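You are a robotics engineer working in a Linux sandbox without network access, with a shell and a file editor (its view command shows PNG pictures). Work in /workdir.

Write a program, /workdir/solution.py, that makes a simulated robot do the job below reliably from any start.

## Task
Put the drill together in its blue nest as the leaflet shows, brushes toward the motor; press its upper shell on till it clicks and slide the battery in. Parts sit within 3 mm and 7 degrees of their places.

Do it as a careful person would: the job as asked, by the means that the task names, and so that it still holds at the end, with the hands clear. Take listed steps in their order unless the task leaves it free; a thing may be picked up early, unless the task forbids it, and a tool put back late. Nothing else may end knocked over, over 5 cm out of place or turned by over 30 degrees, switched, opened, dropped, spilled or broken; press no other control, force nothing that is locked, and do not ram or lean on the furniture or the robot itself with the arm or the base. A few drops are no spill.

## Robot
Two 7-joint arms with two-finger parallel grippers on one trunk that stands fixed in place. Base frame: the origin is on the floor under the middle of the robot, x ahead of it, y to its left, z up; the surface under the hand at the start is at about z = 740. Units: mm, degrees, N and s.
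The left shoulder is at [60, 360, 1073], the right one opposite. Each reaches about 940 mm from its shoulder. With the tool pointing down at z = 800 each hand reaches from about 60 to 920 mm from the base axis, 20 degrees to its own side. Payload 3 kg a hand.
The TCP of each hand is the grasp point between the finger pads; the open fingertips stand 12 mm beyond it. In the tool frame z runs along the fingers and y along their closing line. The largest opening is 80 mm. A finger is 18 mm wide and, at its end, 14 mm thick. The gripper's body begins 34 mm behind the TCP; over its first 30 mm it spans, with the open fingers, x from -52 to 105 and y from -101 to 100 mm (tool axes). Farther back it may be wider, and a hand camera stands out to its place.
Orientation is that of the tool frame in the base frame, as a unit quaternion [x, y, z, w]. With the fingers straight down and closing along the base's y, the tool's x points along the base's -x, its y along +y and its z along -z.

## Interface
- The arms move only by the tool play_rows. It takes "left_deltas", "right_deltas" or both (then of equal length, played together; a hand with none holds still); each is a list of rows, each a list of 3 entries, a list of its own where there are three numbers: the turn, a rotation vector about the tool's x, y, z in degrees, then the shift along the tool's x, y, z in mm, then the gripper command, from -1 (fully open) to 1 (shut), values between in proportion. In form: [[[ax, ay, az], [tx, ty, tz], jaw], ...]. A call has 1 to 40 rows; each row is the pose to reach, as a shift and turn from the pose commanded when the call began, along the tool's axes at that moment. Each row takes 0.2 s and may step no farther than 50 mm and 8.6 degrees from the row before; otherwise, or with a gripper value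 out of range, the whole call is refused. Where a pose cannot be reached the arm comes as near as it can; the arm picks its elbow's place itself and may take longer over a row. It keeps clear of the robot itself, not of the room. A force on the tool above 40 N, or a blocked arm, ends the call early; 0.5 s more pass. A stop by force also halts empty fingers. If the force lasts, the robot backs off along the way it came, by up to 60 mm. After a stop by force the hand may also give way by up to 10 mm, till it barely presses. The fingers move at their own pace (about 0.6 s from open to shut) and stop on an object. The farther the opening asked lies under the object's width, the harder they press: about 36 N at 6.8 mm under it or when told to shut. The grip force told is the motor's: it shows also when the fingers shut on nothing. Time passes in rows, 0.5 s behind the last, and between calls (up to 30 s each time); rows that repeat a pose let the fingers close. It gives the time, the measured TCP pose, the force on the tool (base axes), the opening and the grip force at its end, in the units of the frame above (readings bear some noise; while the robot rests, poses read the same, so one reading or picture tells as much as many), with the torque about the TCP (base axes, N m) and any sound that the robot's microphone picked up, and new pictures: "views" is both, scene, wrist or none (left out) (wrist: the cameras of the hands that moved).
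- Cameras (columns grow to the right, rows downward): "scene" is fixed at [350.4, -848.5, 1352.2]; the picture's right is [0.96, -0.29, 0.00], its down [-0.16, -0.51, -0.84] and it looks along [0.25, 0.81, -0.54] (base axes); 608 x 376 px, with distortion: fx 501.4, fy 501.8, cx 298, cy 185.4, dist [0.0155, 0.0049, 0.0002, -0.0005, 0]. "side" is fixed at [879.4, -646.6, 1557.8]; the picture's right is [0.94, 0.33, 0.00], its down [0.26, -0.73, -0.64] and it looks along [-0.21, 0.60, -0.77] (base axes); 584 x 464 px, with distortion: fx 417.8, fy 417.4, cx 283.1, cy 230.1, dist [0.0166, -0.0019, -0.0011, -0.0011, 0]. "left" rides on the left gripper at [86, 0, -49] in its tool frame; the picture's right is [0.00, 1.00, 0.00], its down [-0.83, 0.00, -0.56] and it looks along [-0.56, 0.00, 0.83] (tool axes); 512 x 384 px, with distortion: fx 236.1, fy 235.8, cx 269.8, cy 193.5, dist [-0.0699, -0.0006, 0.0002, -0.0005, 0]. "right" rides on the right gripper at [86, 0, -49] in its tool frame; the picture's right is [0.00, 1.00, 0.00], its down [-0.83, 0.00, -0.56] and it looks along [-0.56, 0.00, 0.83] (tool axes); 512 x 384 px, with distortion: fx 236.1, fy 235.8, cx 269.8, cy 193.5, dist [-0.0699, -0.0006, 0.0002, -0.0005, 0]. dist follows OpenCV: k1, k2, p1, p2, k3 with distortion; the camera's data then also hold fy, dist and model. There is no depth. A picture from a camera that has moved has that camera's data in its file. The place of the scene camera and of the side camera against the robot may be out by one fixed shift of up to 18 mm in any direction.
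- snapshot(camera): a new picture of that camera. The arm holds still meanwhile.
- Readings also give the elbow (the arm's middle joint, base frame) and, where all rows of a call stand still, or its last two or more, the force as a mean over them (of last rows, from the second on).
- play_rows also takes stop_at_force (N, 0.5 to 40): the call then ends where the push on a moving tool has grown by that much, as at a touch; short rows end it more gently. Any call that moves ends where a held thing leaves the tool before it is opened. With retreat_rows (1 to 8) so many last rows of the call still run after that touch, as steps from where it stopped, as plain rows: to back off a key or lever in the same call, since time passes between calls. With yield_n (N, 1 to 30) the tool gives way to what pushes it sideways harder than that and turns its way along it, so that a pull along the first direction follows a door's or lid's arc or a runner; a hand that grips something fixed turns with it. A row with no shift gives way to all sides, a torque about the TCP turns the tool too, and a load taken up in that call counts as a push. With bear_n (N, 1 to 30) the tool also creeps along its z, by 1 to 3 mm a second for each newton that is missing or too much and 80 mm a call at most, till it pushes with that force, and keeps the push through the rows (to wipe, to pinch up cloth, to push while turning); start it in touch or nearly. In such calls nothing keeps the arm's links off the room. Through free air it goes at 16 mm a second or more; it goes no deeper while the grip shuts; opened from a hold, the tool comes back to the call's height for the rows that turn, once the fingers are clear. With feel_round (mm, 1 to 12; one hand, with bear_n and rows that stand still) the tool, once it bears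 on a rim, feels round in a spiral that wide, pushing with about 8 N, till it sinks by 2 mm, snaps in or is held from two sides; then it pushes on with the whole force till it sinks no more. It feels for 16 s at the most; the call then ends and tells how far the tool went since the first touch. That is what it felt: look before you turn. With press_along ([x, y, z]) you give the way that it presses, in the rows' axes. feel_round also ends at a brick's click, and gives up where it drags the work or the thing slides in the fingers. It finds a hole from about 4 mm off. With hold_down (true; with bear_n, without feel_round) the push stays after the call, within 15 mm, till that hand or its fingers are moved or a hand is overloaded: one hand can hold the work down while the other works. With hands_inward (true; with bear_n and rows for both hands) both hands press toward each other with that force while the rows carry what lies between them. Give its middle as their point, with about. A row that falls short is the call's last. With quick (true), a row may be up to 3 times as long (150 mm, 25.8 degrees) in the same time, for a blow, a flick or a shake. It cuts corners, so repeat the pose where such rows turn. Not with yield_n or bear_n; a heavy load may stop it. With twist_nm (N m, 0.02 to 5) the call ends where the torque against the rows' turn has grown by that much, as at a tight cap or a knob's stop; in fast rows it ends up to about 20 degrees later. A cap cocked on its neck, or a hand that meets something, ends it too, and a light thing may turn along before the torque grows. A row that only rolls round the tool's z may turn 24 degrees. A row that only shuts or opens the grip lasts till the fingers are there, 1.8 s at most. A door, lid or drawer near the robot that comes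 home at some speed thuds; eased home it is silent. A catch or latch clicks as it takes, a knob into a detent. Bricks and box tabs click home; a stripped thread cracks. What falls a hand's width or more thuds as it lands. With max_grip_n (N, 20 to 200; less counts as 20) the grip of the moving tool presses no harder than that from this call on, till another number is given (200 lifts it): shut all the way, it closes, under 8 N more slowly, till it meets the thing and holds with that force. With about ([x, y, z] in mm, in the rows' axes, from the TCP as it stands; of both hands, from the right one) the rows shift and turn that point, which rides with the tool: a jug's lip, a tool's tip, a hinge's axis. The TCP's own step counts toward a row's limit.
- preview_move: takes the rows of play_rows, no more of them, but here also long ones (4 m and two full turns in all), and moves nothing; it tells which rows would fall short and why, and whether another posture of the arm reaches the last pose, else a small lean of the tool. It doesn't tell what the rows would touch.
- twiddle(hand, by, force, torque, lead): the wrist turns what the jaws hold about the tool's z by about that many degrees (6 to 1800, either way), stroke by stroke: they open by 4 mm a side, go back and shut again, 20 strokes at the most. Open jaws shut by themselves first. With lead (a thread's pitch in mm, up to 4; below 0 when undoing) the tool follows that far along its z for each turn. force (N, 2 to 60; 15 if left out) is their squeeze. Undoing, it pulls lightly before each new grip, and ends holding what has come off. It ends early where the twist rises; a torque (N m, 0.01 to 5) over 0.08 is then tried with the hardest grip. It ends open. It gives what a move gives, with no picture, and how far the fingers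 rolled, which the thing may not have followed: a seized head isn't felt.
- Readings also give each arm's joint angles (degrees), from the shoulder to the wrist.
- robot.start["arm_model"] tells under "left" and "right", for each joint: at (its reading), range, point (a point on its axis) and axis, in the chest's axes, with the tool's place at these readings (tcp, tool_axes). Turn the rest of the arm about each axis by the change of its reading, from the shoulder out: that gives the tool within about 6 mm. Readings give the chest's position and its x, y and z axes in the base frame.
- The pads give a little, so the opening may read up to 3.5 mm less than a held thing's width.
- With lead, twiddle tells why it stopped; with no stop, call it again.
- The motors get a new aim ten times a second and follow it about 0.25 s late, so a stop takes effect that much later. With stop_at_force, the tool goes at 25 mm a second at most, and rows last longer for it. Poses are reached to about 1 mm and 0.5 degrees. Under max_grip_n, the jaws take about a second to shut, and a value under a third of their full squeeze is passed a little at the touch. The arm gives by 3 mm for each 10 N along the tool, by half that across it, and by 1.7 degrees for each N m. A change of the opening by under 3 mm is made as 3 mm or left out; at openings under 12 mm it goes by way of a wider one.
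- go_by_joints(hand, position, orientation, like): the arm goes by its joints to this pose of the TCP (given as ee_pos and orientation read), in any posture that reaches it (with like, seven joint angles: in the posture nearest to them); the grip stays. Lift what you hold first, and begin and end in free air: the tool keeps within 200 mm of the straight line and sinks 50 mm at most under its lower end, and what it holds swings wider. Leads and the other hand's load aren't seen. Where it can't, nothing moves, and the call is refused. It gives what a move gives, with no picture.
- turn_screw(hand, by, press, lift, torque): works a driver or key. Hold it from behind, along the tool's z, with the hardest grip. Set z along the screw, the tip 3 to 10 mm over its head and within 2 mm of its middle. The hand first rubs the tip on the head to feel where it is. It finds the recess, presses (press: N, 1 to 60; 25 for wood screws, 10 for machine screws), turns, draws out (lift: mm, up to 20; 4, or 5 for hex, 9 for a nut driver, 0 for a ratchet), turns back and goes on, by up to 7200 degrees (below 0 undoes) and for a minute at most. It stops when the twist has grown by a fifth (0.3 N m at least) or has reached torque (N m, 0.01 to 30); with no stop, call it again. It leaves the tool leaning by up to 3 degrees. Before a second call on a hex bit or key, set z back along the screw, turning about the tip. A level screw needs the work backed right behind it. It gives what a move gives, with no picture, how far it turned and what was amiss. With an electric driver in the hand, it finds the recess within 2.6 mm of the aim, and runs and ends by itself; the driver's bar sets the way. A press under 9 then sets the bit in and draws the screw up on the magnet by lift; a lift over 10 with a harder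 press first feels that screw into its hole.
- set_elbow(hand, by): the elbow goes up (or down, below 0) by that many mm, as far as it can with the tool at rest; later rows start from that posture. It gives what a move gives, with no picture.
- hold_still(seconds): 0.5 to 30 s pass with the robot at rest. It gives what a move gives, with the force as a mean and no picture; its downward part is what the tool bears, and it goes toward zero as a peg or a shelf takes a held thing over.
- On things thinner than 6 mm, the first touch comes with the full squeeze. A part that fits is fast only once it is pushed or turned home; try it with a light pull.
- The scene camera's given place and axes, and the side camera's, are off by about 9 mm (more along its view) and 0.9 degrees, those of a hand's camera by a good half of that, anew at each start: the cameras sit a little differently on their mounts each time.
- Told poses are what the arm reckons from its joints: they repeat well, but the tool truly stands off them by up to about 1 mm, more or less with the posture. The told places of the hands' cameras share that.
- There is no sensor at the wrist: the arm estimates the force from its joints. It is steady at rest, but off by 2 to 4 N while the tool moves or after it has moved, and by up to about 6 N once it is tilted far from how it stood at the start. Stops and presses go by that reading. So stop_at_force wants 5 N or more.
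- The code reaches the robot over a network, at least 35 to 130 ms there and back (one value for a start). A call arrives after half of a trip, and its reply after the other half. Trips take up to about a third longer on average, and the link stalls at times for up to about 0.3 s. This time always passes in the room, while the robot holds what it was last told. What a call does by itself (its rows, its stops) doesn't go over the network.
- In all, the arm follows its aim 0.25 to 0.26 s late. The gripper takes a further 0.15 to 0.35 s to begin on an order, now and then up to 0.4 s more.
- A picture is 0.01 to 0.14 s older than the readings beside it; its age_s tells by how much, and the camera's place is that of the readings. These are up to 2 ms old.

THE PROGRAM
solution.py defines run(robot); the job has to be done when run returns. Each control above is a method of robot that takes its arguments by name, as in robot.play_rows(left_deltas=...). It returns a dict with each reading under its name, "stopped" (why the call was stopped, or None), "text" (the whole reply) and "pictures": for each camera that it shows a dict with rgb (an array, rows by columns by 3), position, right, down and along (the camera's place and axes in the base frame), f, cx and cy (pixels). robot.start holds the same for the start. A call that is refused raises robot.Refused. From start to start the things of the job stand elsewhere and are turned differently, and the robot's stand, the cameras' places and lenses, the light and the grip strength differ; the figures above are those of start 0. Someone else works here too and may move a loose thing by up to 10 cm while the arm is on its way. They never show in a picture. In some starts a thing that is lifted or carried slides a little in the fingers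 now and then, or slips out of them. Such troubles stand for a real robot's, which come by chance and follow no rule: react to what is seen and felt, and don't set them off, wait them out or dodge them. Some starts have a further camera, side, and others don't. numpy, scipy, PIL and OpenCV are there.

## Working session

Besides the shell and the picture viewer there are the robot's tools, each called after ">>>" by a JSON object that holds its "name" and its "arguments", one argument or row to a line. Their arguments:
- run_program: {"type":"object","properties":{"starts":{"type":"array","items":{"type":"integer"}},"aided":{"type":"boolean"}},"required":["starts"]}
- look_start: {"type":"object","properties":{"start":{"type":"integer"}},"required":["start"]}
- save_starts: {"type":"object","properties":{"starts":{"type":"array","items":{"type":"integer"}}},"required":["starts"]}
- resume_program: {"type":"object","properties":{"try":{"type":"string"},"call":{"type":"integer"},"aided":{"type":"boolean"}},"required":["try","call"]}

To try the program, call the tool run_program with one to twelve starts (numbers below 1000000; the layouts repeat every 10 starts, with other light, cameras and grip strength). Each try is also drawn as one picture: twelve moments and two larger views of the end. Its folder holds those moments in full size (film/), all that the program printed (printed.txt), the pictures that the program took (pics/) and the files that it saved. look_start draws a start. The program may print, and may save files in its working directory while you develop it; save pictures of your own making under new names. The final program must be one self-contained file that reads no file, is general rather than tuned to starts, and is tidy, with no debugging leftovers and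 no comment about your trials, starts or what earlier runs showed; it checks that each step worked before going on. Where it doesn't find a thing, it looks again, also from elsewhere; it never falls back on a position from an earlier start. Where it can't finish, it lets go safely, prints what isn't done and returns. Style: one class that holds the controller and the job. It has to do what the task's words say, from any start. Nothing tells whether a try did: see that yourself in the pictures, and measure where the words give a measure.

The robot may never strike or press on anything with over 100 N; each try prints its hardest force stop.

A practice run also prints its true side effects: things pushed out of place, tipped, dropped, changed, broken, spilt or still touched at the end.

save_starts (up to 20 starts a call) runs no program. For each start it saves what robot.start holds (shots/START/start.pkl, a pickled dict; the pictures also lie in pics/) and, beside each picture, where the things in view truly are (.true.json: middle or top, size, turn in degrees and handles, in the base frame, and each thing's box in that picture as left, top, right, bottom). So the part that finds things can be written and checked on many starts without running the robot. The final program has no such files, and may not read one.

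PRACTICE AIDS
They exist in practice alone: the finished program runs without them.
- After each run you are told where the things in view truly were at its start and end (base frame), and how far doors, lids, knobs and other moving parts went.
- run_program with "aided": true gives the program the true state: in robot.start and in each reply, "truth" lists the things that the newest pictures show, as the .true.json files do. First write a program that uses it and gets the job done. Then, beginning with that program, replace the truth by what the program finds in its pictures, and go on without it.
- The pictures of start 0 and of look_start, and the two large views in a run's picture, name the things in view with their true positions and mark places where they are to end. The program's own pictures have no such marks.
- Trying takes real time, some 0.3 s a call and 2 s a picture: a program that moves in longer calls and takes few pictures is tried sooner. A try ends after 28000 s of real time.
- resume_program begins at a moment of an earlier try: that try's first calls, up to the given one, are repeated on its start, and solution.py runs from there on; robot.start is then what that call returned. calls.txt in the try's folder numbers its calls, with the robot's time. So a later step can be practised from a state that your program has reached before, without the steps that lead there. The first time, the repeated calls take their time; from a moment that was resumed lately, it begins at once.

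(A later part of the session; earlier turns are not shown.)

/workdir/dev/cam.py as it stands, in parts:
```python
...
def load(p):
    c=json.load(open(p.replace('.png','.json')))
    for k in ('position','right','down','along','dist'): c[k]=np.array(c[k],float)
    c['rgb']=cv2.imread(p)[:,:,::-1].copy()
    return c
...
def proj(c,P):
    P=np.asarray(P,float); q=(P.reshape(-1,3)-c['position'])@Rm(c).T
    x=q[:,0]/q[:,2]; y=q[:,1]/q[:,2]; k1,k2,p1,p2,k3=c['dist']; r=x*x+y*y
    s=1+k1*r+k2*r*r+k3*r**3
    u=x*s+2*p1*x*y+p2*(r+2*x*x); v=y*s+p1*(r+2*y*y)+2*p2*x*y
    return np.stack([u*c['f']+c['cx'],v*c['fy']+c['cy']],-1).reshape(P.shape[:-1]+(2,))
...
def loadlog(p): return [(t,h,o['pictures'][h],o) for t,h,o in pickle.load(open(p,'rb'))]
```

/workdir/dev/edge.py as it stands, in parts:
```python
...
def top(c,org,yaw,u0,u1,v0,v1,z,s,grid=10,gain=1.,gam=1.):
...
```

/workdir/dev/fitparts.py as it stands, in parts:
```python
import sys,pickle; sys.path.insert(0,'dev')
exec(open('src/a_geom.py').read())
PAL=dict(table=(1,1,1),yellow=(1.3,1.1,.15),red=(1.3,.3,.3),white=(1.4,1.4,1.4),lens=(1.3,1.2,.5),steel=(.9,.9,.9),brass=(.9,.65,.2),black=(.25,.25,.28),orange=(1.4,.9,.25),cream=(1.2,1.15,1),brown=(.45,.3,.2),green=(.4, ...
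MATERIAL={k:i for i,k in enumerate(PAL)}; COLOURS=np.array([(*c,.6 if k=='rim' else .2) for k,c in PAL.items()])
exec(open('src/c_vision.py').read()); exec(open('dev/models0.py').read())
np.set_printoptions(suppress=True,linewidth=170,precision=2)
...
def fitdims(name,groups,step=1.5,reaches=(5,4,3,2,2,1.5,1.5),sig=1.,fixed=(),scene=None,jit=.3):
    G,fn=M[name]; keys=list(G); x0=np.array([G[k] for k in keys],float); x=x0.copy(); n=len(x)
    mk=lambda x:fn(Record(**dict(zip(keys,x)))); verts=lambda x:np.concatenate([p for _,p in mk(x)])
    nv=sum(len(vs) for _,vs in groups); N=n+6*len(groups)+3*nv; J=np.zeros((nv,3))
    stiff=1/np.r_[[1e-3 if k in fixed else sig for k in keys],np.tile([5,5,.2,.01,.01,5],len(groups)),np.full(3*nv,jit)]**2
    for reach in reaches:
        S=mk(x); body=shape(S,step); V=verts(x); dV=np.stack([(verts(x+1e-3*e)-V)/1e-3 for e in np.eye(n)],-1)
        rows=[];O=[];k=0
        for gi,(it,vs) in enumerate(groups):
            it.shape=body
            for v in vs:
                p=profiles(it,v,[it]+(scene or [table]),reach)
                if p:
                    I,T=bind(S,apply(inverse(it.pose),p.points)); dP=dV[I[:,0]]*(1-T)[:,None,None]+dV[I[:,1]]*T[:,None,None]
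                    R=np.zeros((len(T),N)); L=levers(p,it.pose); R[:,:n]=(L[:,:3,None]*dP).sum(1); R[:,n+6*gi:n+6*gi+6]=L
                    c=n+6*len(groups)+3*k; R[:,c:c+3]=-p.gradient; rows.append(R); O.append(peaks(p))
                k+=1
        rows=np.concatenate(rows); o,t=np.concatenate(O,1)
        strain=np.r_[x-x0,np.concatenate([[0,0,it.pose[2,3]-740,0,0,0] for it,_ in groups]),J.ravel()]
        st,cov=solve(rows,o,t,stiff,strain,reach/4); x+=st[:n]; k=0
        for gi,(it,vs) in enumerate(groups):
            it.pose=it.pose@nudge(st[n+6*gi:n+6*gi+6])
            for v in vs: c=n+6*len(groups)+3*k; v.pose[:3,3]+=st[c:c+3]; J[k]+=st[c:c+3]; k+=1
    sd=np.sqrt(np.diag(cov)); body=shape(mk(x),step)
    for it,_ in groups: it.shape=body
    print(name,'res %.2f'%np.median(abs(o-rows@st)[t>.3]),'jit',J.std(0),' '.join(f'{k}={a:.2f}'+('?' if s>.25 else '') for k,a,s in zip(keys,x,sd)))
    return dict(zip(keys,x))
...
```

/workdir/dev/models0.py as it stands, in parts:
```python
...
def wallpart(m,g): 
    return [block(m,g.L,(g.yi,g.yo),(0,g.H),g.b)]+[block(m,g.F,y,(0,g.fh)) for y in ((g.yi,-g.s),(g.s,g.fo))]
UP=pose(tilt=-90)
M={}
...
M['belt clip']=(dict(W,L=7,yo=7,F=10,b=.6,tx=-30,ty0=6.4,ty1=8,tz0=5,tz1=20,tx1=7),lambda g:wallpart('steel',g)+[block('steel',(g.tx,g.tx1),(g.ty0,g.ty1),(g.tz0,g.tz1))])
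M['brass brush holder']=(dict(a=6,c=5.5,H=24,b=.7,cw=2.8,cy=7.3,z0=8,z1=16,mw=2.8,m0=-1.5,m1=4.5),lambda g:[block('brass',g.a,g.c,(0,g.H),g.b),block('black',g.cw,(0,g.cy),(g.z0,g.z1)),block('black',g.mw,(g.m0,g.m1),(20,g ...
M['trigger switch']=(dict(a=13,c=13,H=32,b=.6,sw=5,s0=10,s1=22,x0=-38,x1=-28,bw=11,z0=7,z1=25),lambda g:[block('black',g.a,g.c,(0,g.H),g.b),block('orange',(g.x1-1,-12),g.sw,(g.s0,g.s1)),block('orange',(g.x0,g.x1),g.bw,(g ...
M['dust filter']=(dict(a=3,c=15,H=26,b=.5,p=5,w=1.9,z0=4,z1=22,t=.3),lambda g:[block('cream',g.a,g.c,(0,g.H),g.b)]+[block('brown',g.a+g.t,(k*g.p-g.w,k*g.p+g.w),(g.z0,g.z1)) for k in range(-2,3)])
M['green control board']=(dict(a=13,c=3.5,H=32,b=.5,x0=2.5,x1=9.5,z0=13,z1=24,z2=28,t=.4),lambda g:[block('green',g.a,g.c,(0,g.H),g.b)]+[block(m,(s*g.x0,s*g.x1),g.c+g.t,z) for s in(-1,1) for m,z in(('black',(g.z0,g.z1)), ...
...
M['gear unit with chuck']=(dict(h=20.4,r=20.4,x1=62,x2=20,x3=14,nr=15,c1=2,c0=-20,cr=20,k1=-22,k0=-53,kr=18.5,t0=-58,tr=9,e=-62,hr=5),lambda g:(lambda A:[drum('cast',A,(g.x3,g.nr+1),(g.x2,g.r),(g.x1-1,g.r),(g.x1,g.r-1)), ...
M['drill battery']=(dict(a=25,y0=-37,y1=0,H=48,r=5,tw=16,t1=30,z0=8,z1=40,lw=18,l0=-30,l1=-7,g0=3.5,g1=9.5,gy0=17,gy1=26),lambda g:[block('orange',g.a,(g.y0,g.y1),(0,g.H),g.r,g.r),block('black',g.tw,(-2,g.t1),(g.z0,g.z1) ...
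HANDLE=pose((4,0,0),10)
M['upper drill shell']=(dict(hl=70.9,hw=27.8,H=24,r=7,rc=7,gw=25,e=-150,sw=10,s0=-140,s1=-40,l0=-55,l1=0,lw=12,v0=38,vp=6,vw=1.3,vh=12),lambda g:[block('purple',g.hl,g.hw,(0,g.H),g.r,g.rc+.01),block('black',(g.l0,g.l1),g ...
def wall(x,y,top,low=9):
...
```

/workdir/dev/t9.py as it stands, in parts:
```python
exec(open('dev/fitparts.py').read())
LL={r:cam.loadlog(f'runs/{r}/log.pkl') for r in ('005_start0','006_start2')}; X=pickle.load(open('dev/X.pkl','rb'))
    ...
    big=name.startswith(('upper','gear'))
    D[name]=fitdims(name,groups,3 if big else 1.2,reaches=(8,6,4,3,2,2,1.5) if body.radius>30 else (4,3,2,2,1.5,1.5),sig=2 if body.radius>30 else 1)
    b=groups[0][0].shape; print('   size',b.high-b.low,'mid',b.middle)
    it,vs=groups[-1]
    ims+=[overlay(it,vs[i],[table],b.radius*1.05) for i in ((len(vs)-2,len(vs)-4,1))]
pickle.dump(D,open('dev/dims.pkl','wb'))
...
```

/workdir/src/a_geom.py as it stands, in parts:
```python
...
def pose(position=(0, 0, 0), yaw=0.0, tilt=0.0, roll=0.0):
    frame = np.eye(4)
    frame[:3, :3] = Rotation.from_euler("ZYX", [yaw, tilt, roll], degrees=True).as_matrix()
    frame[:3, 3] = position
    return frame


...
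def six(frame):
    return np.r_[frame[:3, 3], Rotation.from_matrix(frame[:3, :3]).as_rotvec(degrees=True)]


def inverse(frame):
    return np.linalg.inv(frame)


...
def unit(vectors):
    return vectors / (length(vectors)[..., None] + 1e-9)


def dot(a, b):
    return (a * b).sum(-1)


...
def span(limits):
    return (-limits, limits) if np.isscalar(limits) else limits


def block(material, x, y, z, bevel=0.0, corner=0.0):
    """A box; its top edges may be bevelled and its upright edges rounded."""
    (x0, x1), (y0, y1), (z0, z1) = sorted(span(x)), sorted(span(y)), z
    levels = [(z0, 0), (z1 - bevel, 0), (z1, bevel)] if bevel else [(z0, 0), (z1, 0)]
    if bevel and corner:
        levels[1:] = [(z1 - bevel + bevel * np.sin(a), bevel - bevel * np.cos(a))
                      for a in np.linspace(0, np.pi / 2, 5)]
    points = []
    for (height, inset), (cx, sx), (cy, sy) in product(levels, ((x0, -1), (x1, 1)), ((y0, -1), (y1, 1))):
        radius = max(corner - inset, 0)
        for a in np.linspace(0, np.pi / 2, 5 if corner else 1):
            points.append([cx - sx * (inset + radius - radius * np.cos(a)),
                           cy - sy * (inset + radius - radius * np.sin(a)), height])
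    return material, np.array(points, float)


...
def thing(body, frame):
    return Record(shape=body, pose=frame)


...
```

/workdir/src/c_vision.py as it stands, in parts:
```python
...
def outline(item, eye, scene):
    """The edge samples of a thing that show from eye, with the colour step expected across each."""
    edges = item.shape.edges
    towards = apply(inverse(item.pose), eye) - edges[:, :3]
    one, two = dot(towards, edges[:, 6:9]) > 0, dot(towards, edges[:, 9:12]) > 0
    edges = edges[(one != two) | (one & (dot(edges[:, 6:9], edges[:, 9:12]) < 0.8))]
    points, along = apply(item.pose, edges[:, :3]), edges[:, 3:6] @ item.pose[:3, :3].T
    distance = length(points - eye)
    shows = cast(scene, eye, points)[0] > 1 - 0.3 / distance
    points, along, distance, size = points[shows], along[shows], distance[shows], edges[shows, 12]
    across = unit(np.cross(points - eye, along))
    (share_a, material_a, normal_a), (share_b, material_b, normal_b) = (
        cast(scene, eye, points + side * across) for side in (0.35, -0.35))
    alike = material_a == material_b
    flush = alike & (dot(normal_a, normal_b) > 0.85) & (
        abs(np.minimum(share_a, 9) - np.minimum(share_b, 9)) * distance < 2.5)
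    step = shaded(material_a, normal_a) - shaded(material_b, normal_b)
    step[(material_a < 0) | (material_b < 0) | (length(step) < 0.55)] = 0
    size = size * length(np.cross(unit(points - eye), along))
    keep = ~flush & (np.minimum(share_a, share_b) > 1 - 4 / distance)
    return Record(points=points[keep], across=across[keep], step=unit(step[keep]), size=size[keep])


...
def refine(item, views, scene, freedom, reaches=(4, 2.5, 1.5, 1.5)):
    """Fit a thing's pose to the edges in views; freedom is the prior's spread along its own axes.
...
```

View /workdir/pics/m2.png

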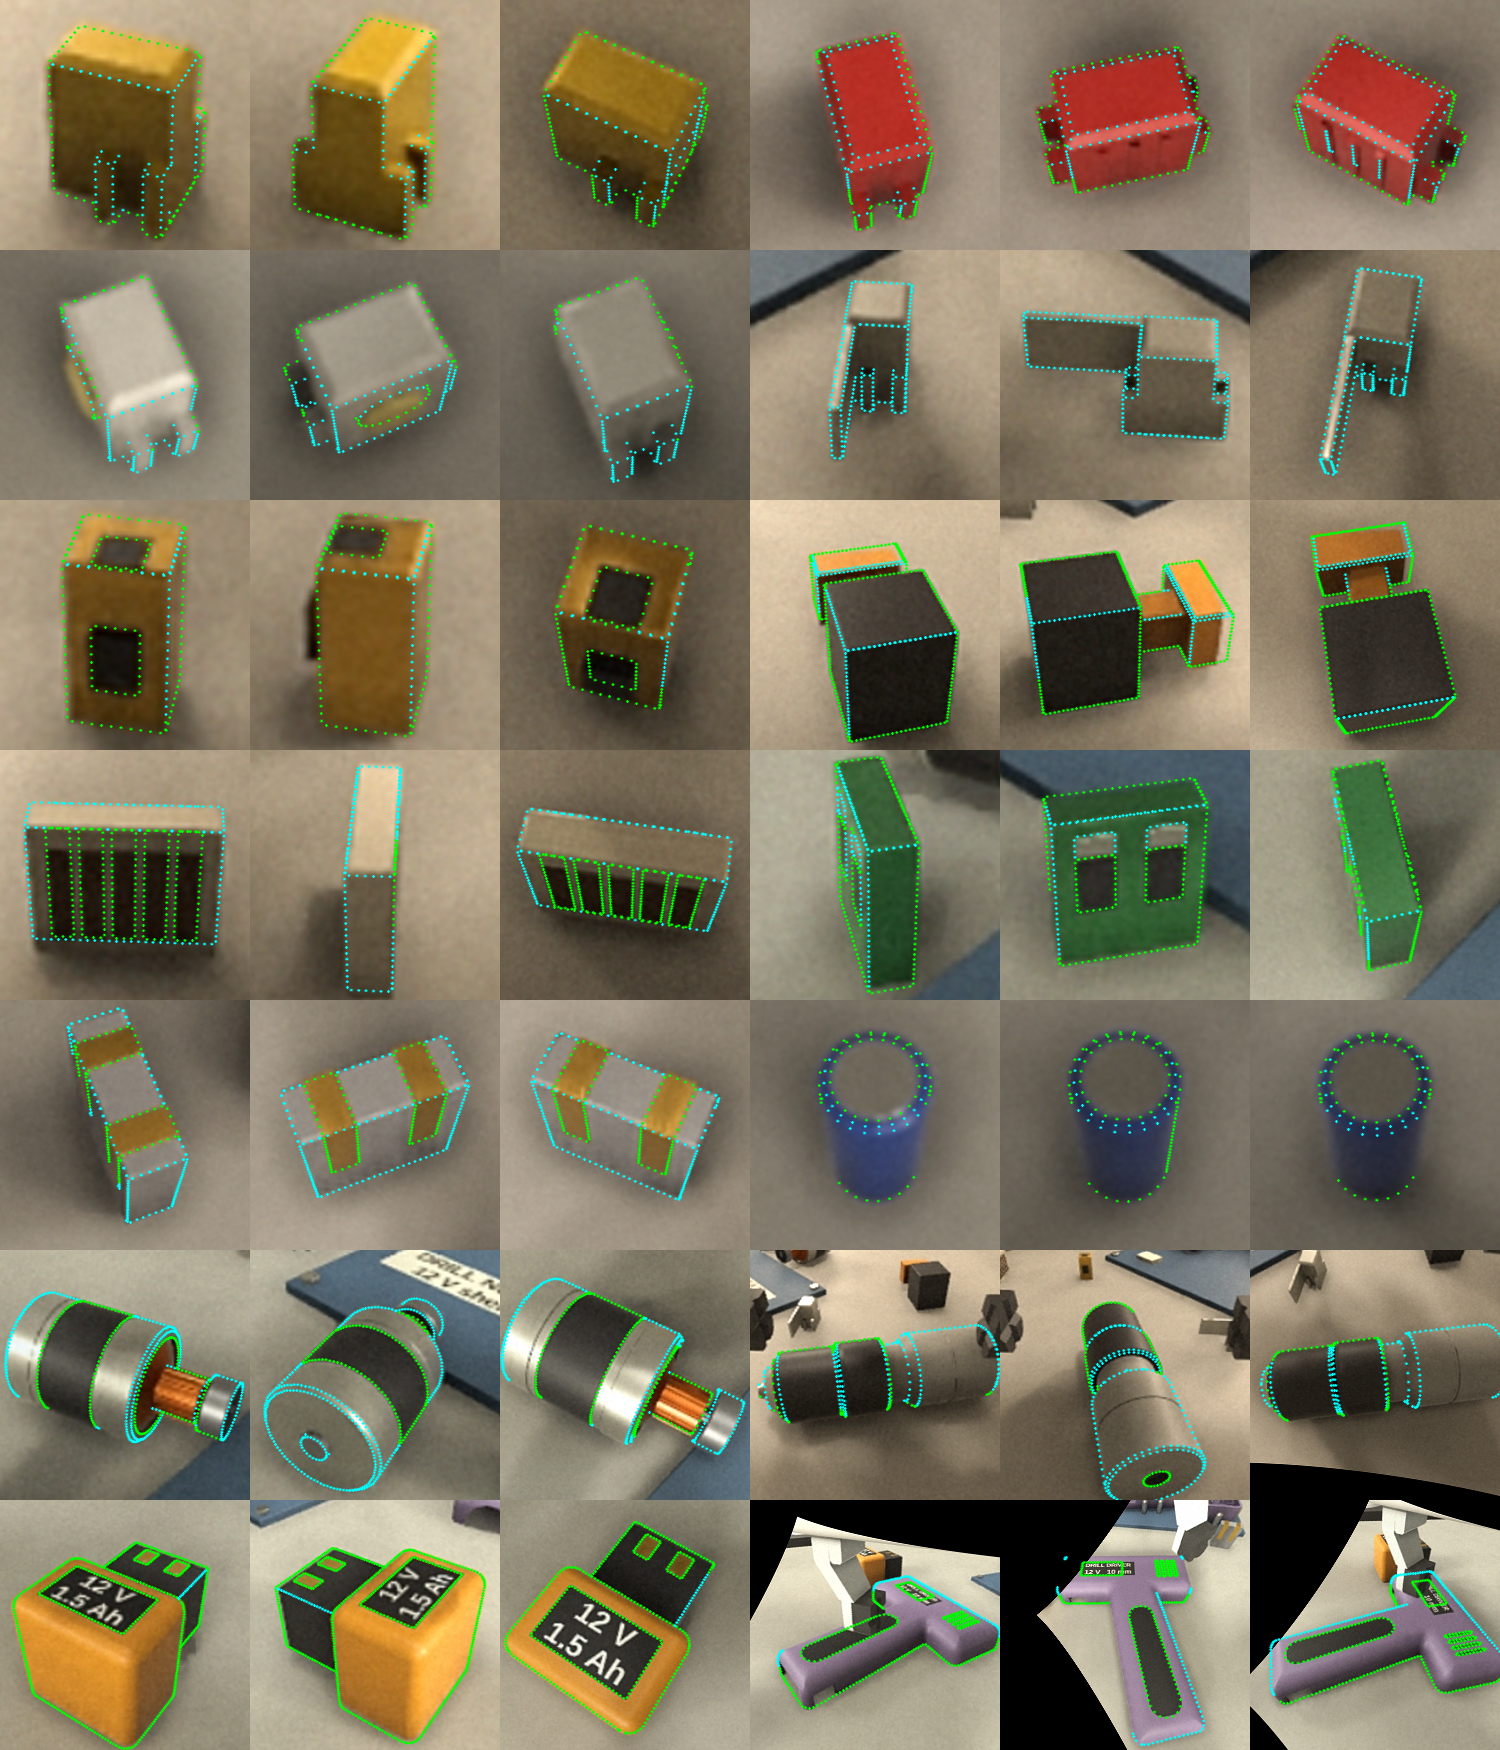

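```bash
cd /workdir; python3 - <<'E'
s=open('src/c_vision.py').read()
s=s.replace("""    keep = ~flush & (np.minimum(share_a, share_b) > 1 - 4 / distance)
    return Record(points=points[keep], across=across[keep], step=unit(step[keep]), size=size[keep])""","""    return Record(points=points[~flush], across=across[~flush], step=unit(step[~flush]), size=size[~flush])""")
s=s.replace("edges[:, 9:12]) < 0.8))]","edges[:, 9:12]) < 0.5))]")
s=s.replace("""    flush = alike & (dot(normal_a, normal_b) > 0.85) & (""","""    flush = alike & (dot(normal_a, normal_b) > 0.6) & (""")
open('src/c_vision.py','w').write(s)
s=open('src/a_geom.py').read()
i=s.index('def block(');j=s.index('    points = []')
s=s[:i]+'''def block(material, x, y, z, bevel=0.0, foot=0.0, corner=0.0):
    """A box with bevelled top and foot edges; with a corner radius they are rounded instead."""
    (x0, x1), (y0, y1), (z0, z1) = sorted(span(x)), sorted(span(y)), z
    arc = np.linspace(0, np.pi / 2, 5 if corner else 2)
    levels = [(z + way * size * (1 - np.sin(a)), size * (1 - np.cos(a)))
              for z, way, size in ((z0, 1, foot), (z1, -1, bevel)) for a in (arc if size else arc[:1])]
'''+s[j:]
s=s.replace("for a in np.linspace(0, np.pi / 2, 5 if corner else 1):","for a in arc if corner else arc[:1]:")
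open('src/a_geom.py','w').write(s)
s=open('dev/models0.py').read()
s=s.replace("(0,g.H),g.b)","(0,g.H),g.b,g.f)").replace("(0,g.H),g.r,g.r)","(0,g.H),g.r,g.r,g.r+.01)").replace("g.r,g.rc+.01","g.r,0,g.rc+.01").replace("0,g.sw-.1)","0,0,g.sw-.1)")
s=s.replace("[block(m,g.L,(g.yi,g.yo),(0,g.H),g.b,g.f)]","[block(m,g.L,(g.yi,g.yo),(0,g.H),g.b,g.f*0)]")
s=s.replace("(g.z0,g.z1),.6)","(g.z0,g.z1))").replace("c=15,H=26,b=.5,p=5,w=1.9,z0=4,z1=22","c=15,H=26,b=.5,p=5,w=1.9,z0=4.5,z1=21.5").replace("a=3,c=15","a=3.3,c=15")
s=s.replace("hw=27.8,H=24,r=7,rc=7","hw=27.8,H=24,r=9,rc=7").replace("s1=-40,l0=-55,l1=0,lw=12,v0=38","s1=-49,l0=-52,l1=-2,lw=10,v0=36").replace("lw=18,l0=-30,l1=-7","lw=17,l0=-29,l1=-9").replace("tw=16,t1=30,z0=8,z1=40","tw=17,t1=30,z0=9,z1=39")
s+='''
for k,(G,f) in M.items():
    if 'b' in G: G['f']=.8; G['b']=max(G['b'],.8)
'''
open('dev/models0.py','w').write(s)
s=open('dev/fitparts.py').read()
s=s.replace("[5,5,.2,.01,.01,5]","[5,5,.5,.01,.01,5]").replace("x+=st[:n]; k=0","x+=st[:n]; k=0\n        for q in('b','f'):\n            if q in keys: x[keys.index(q)]=max(x[keys.index(q)],.1)")
open('dev/fitparts.py','w').write(s)
s=open('dev/t9.py').read()
s=s.replace("sig=2 if body.radius>30 else 1)","sig=2 if body.radius>30 else 1,fixed=('H',))")
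s=s.replace("    it,vs=groups[-1]\n","""    E=[]
    for it,vs in groups:
        for v in vs:
            t=thing(it.shape,it.pose@pose((.8,-.6,0),2)); sup,sp=refine(t,[v],[table],np.array([3,3,0,0,0,5])); E.append([*six(inverse(it.pose)@t.pose)[[0,1,5]],sup])
    E=np.array(E); print('   z',[round(it.pose[2,3],1) for it,_ in groups],'rms',np.sqrt((E**2).mean(0)),'max',abs(E).max(0)[:3],'minsup',E[:,3].min().round(2))
    it,vs=groups[-1]
""")
open('dev/t9.py','w').write(s)
E
export OMP_NUM_THREADS=1 OPENBLAS_NUM_THREADS=1; time python3 dev/t9.py
```

```text
yellow reversing lever res 0.29 jit [0.15 0.16 0.1 ] yi=-4.29 H=21.00 b=1.54 fh=9.29 s=1.91 fo=4.22 L=4.39 yo=11.29 F=7.37 f=0.80?
   size [14.74 15.58 21.  ] mid [ 0.   3.5 10.5]
   z [np.float64(740.6), np.float64(740.5)] rms [0.07 0.24 1.12 0.53] max [0.21 0.75 2.94] minsup 0.26
red speed slide res 0.19 jit [0.09 0.09 0.08] yi=-4.23 H=21.00 b=1.45 fh=9.03 s=2.08 fo=4.32 L=8.45 yo=6.36 F=11.45 r0=6.04? r1=18.39? rx=4.04 rw=0.05 rt=0.73 f=0.80?
   size [22.91 11.32 21.  ] mid [ 0.    1.43 10.5 ]
   z [np.float64(740.5)] rms [0.01 0.01 0.44 0.76] max [0.03 0.03 0.98] minsup 0.69
white work light res 0.25 jit [0.22 0.27 0.11] yi=-4.49 H=21.00 b=1.62 fh=9.31 s=1.83 fo=4.43 L=7.65 yo=6.56 F=10.37 lz=11.19? lr=4.45 lt=0.01 f=0.80?
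   size [20.74 11.06 21.  ] mid [ 0.    1.04 10.5 ]
   z [np.float64(740.5)] rms [0.05 0.01 0.4  0.51] max [0.11 0.02 0.85] minsup 0.36
belt clip res 0.27 jit [0.17 0.2  0.1 ] yi=-4.48 H=21.00 b=1.21 fh=9.51 s=1.93 fo=4.12 L=6.95 yo=7.43 F=9.88 tx=-29.76 ty0=5.59 ty1=7.47 tz0=6.99 tz1=19.32 tx1=6.74 f=0.80?
   size [39.64 11.95 21.  ] mid [-9.94  1.49 10.5 ]
   z [np.float64(740.4), np.float64(740.3)] rms [0.22 0.41 1.75 0.5 ] max [0.67 1.62 4.22] minsup 0.16
brass brush holder res 0.18 jit [0.13 0.16 0.12] a=5.94 c=5.47 H=24.00 b=0.61 cw=2.78 cy=7.73 z0=8.32 z1=15.91 mw=2.86 m0=-0.89 m1=5.08 f=1.03
   size [11.89 13.2  24.1 ] mid [ 0.    1.13 12.05]
   z [np.float64(740.0), np.float64(740.2)] rms [0.19 0.03 1.98 0.7 ] max [0.84 0.14 8.43] minsup 0.5
trigger switch res 0.18 jit [0.18 0.18 0.18] a=12.86 c=12.88 H=32.00 b=0.59 sw=5.56 s0=10.68 s1=21.50 x0=-36.80 x1=-27.01 bw=12.85 z0=8.07 z1=24.90 f=1.32
   size [49.66 25.75 32.  ] mid [-11.97   0.    16.  ]
   z [np.float64(739.9), np.float64(740.2)] rms [0.01 0.02 0.19 0.63] max [0.03 0.05 0.39] minsup 0.44
dust filter res 0.20 jit [0.15 0.14 0.12] a=3.53 c=15.07 H=26.00 b=0.82? p=5.01 w=1.83 z0=3.76 z1=21.41 t=0.01 f=3.86
   size [ 7.07 30.15 26.  ] mid [ 0.  0. 13.]
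   z [np.float64(740.4)] rms [0.04 0.85 0.54 0.86] max [0.13 2.96 0.98] minsup 0.71
green control board res 0.20 jit [0.14 0.12 0.13] a=12.91 c=4.18 H=32.00 b=0.72? x0=2.65 x1=9.34 z0=12.98 z1=24.58 z2=29.32 t=0.16 f=1.07
   size [25.83  8.69 32.  ] mid [ 0.  0. 16.]
   z [np.float64(740.5)] rms [0.02 0.04 0.42 0.73] max [0.04 0.14 1.29] minsup 0.47
grey terminal block res 0.25 jit [0.13 0.13 0.09] a=12.95 c=4.57 H=30.00 b=1.07 x0=4.57 x1=9.42 z0=12.17? t=0.03 f=1.14
   size [25.9   9.22 30.03] mid [ 0.    0.   15.02]
   z [np.float64(740.2)] rms [0.01 0.01 0.31 0.53] max [0.02 0.02 0.66] minsup 0.44
blue capacitor res 0.14 jit [0.28 0.15 0.08] r=6.39 H=30.00 r2=5.15
   size [12.77 12.77 30.1 ] mid [ 0.    0.   15.05]
   z [np.float64(739.8)] rms [0.02 0.03 1.97 0.66] max [0.05 0.05 2.85] minsup 0.57
drill motor res 0.29 jit [0.27 0.19 0.35] r=17.63 h=18.27? x0=-21.38? x1=20.89? b0=-9.14? b1=8.71? cr=6.62 c1=35.30? g0=36.51? g1=43.82? gr=8.28 n=-23.70? nr=3.68 wr=14.90
   size [67.52 35.46 35.46] mid [10.06  0.   18.27]
   z [np.float64(740.0)] rms [0.03 0.04 0.27 0.65] max [0.08 0.1  0.53] minsup 0.56
gear unit with chuck res 0.23 jit [0.11 0.12 0.16] h=20.86? r=20.61 x1=60.85? x2=17.99? x3=13.94? nr=16.15 c1=2.04? c0=-20.06? cr=20.14 k1=-21.84? k0=-52.76? kr=18.71 t0=-54.43? tr=8.85? e=-62.61? hr=5.49
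   size [123.56  41.21  41.21] mid [-0.83  0.   20.86]
   z [np.float64(740.0)] rms [0.01 0.03 0.1  0.74] max [0.03 0.07 0.27] minsup 0.59
drill battery res 0.15 jit [0.15 0.15 0.17] a=24.69 y0=-36.37? y1=-1.31? H=48.00 r=5.06 tw=16.90 t1=30.17? z0=9.19 z1=39.13 lw=16.81 l0=-28.84? l1=-9.19? g0=3.85 g1=10.13 gy0=17.11? gy1=26.42?
   size [49.39 66.54 48.1 ] mid [ 0.   -3.1  24.05]
   z [np.float64(740.2), np.float64(740.1)] rms [0.01 0.01 0.15 0.78] max [0.04 0.03 0.41] minsup 0.68
upper drill shell res 0.20 jit [0.16 0.22 0.14] hl=70.72 hw=27.73 H=24.00 r=11.35 rc=6.78 gw=24.74 e=-150.92 sw=10.86 s0=-137.89 s1=-49.41 l0=-45.01 l1=-2.10 lw=9.86 v0=35.95 vp=5.95 vw=1.12 vh=11.82
   size [141.45 179.48  24.1 ] mid [  0.   -62.01  12.05]
   z [np.float64(740.0), np.float64(740.1)] rms [0.05 0.47 0.51 0.65] max [0.17 1.69 1.77] minsup 0.07
real	0m58.768s
user	0m56.834s
sys	0m1.907s
```

```bash
cd /workdir; cat > dev/t7.py <<'E'
from edge import *
for s in range(10):
    L=loadlog(f'runs/008_start{s}/log.pkl'); seen={}
    for t,h,c,o in L:
        for x in o['truth']: seen[x['name']]=x
    print(s,[(k[:14],v['centre'],v['yaw'],v['size'] if s==0 else '') for k,v in seen.items() if 'leaf' in k or 'nest' in k or v['size'][2]>55])
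L=loadlog('runs/008_start6/log.pkl')
ims=[c['rgb'][:,:,::-1] for t,h,c,o in L if t=='over']
cv2.imwrite('pics/m.png',np.vstack([np.hstack(ims[i:i+3]) for i in (0,3,6,9)]))
E
python3 dev/t7.py
```

```text
0 [('cordless drill', [942.0, -86.0, 873.0], -91.0, [420.0, 193.0, 265.0])]
1 [('cordless drill', [989.0, -62.0, 873.0], -90.0, '')]
2 [('cordless drill', [942.0, -46.0, 873.0], -89.0, '')]
3 [('cordless drill', [937.0, -55.0, 873.0], -90.0, '')]
4 [('cordless drill', [937.0, -105.0, 873.0], -90.0, '')]
5 [('cordless drill', [937.0, -55.0, 873.0], -90.0, '')]
6 [('cordless drill', [916.0, -110.0, 873.0], -95.0, '')]
7 [('cordless drill', [947.0, 7.0, 873.0], -91.0, '')]
8 [('cordless drill', [938.0, -107.0, 873.0], -89.0, '')]
9 [('cordless drill', [936.0, -37.0, 873.0], -87.0, '')]
```

View /workdir/pics/m.png

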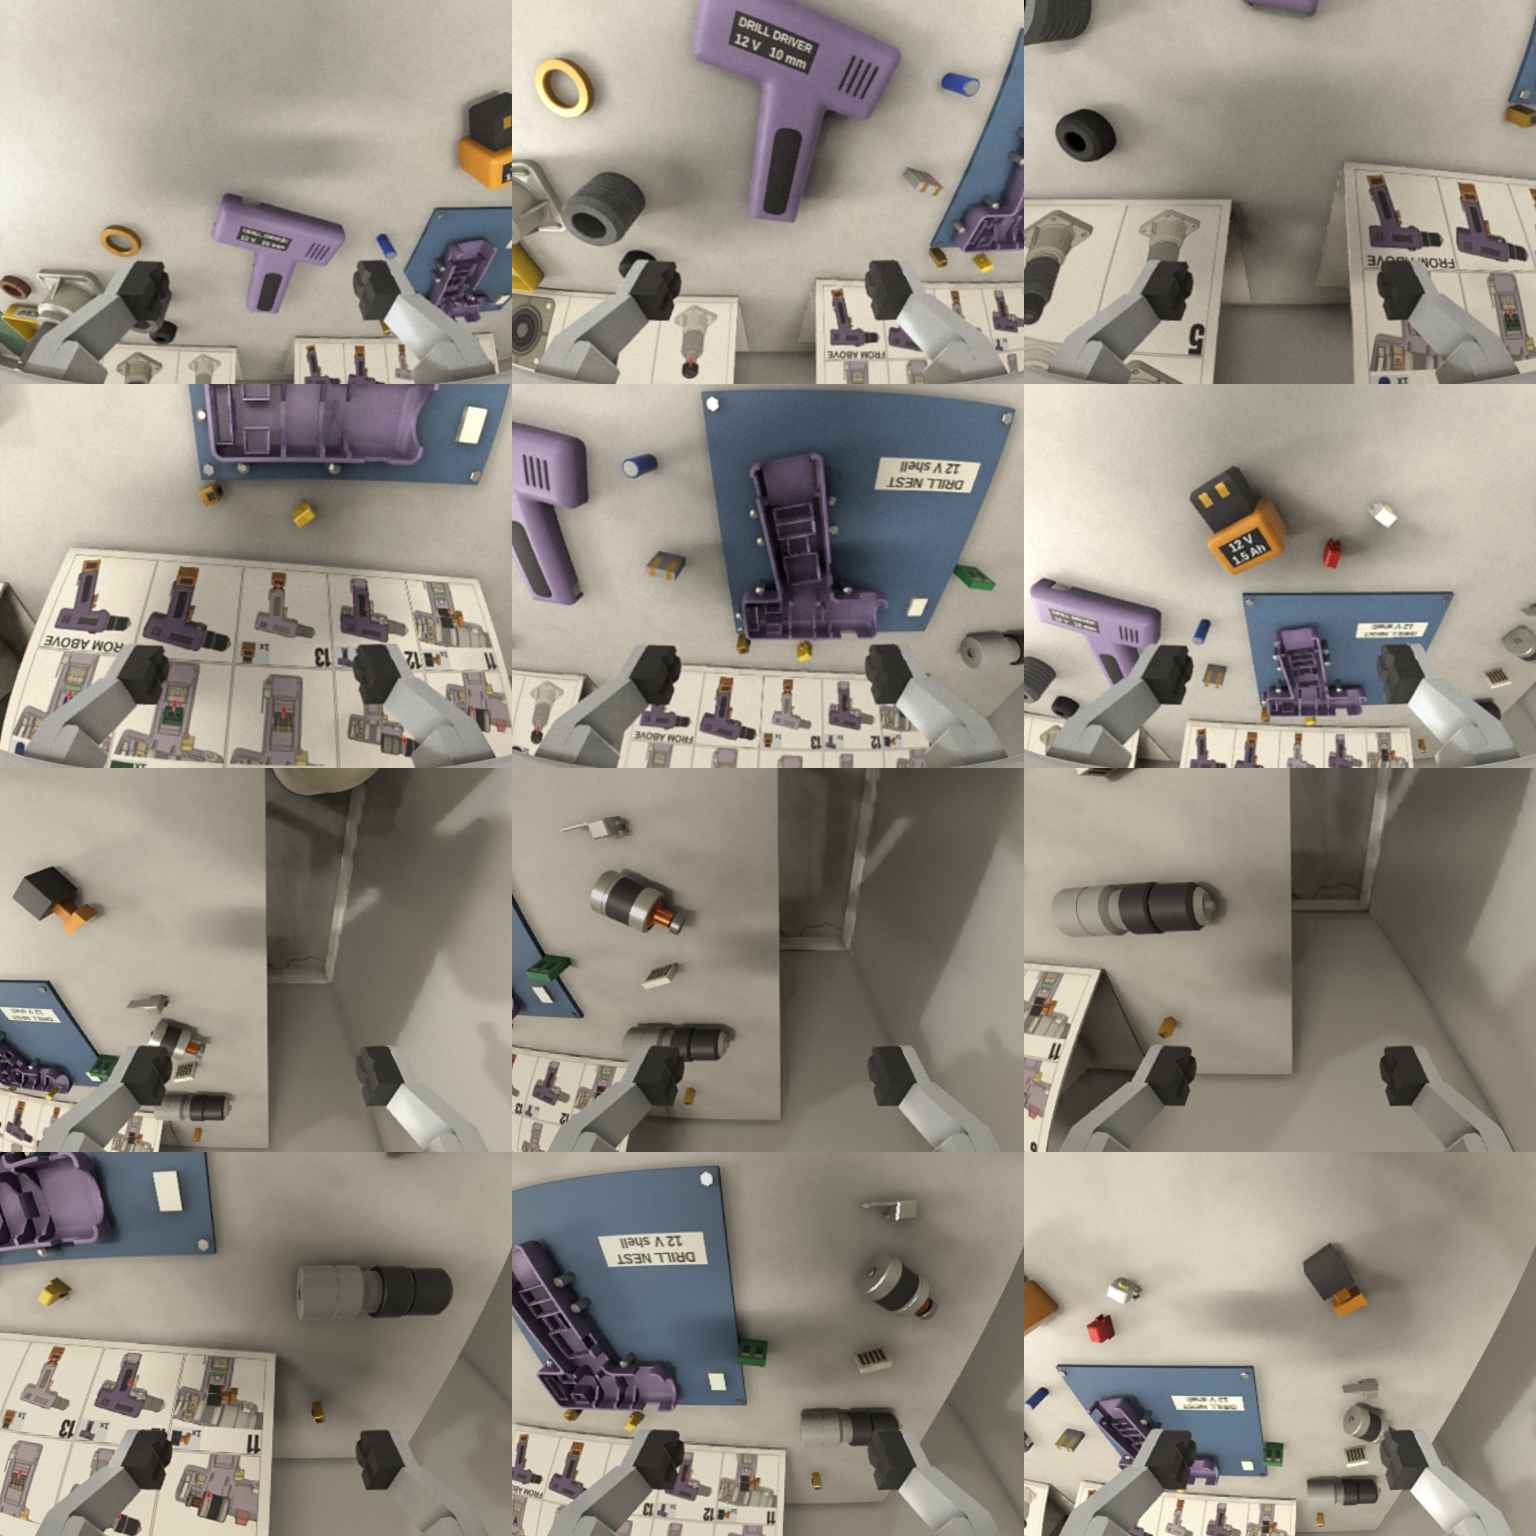

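```bash
cd /workdir; cat > dev/t7.py <<'E'
from edge import *
cs=pickle.load(open('dev/shellcams.pkl','rb'))
d=[np.linalg.norm(c['position'][:2]-[698,-72]) for c in cs]
sel=[]
for i,c in enumerate(cs):
    uv=proj(c,np.array([[698.5,-72,756.]]))[0]
    if 60<uv[0]<450 and 15<uv[1]<240: sel.append(i); 
print([(i,(cs[i]['position']-[698.5,-72,756]).round()) for i in sel])
sel=sorted(sel,key=lambda i:cs[i]['position'][1]); sel=[sel[0],sel[len(sel)//2],sel[-1]]
rows=[np.hstack([top(cs[i],(698.55,-83.7),-90,-26,2,-14,14,z,14,grid=5,gain=1.7) for i in sel]) for z in (754,758)]
cv2.imwrite('pics/m.png',np.vstack(rows)); print(sel)
E
python3 dev/t7.py
```

```text
[(1, array([-12.,   2.,  92.])), (2, array([-12.,  52.,  93.])), (3, array([-56., -13.,  94.])), (6, array([-22., -65.,  93.])), (7, array([-21., -14.,  93.])), (8, array([-21.,  35.,  94.])), (9, array([-66., -29.,  93.])), (12, array([ -4., -77.,  93.])), (13, array([ -4., -28.,  93.])), (15, array([-50., -42.,  93.])), (16, array([-88., -42.,  94.])), (18, array([  9., -59.,  93.])), (19, array([  9., -10.,  94.])), (20, array([ 8., 40., 95.])), (22, array([-76., -25.,  93.]))]
[12, 22, 2]
```

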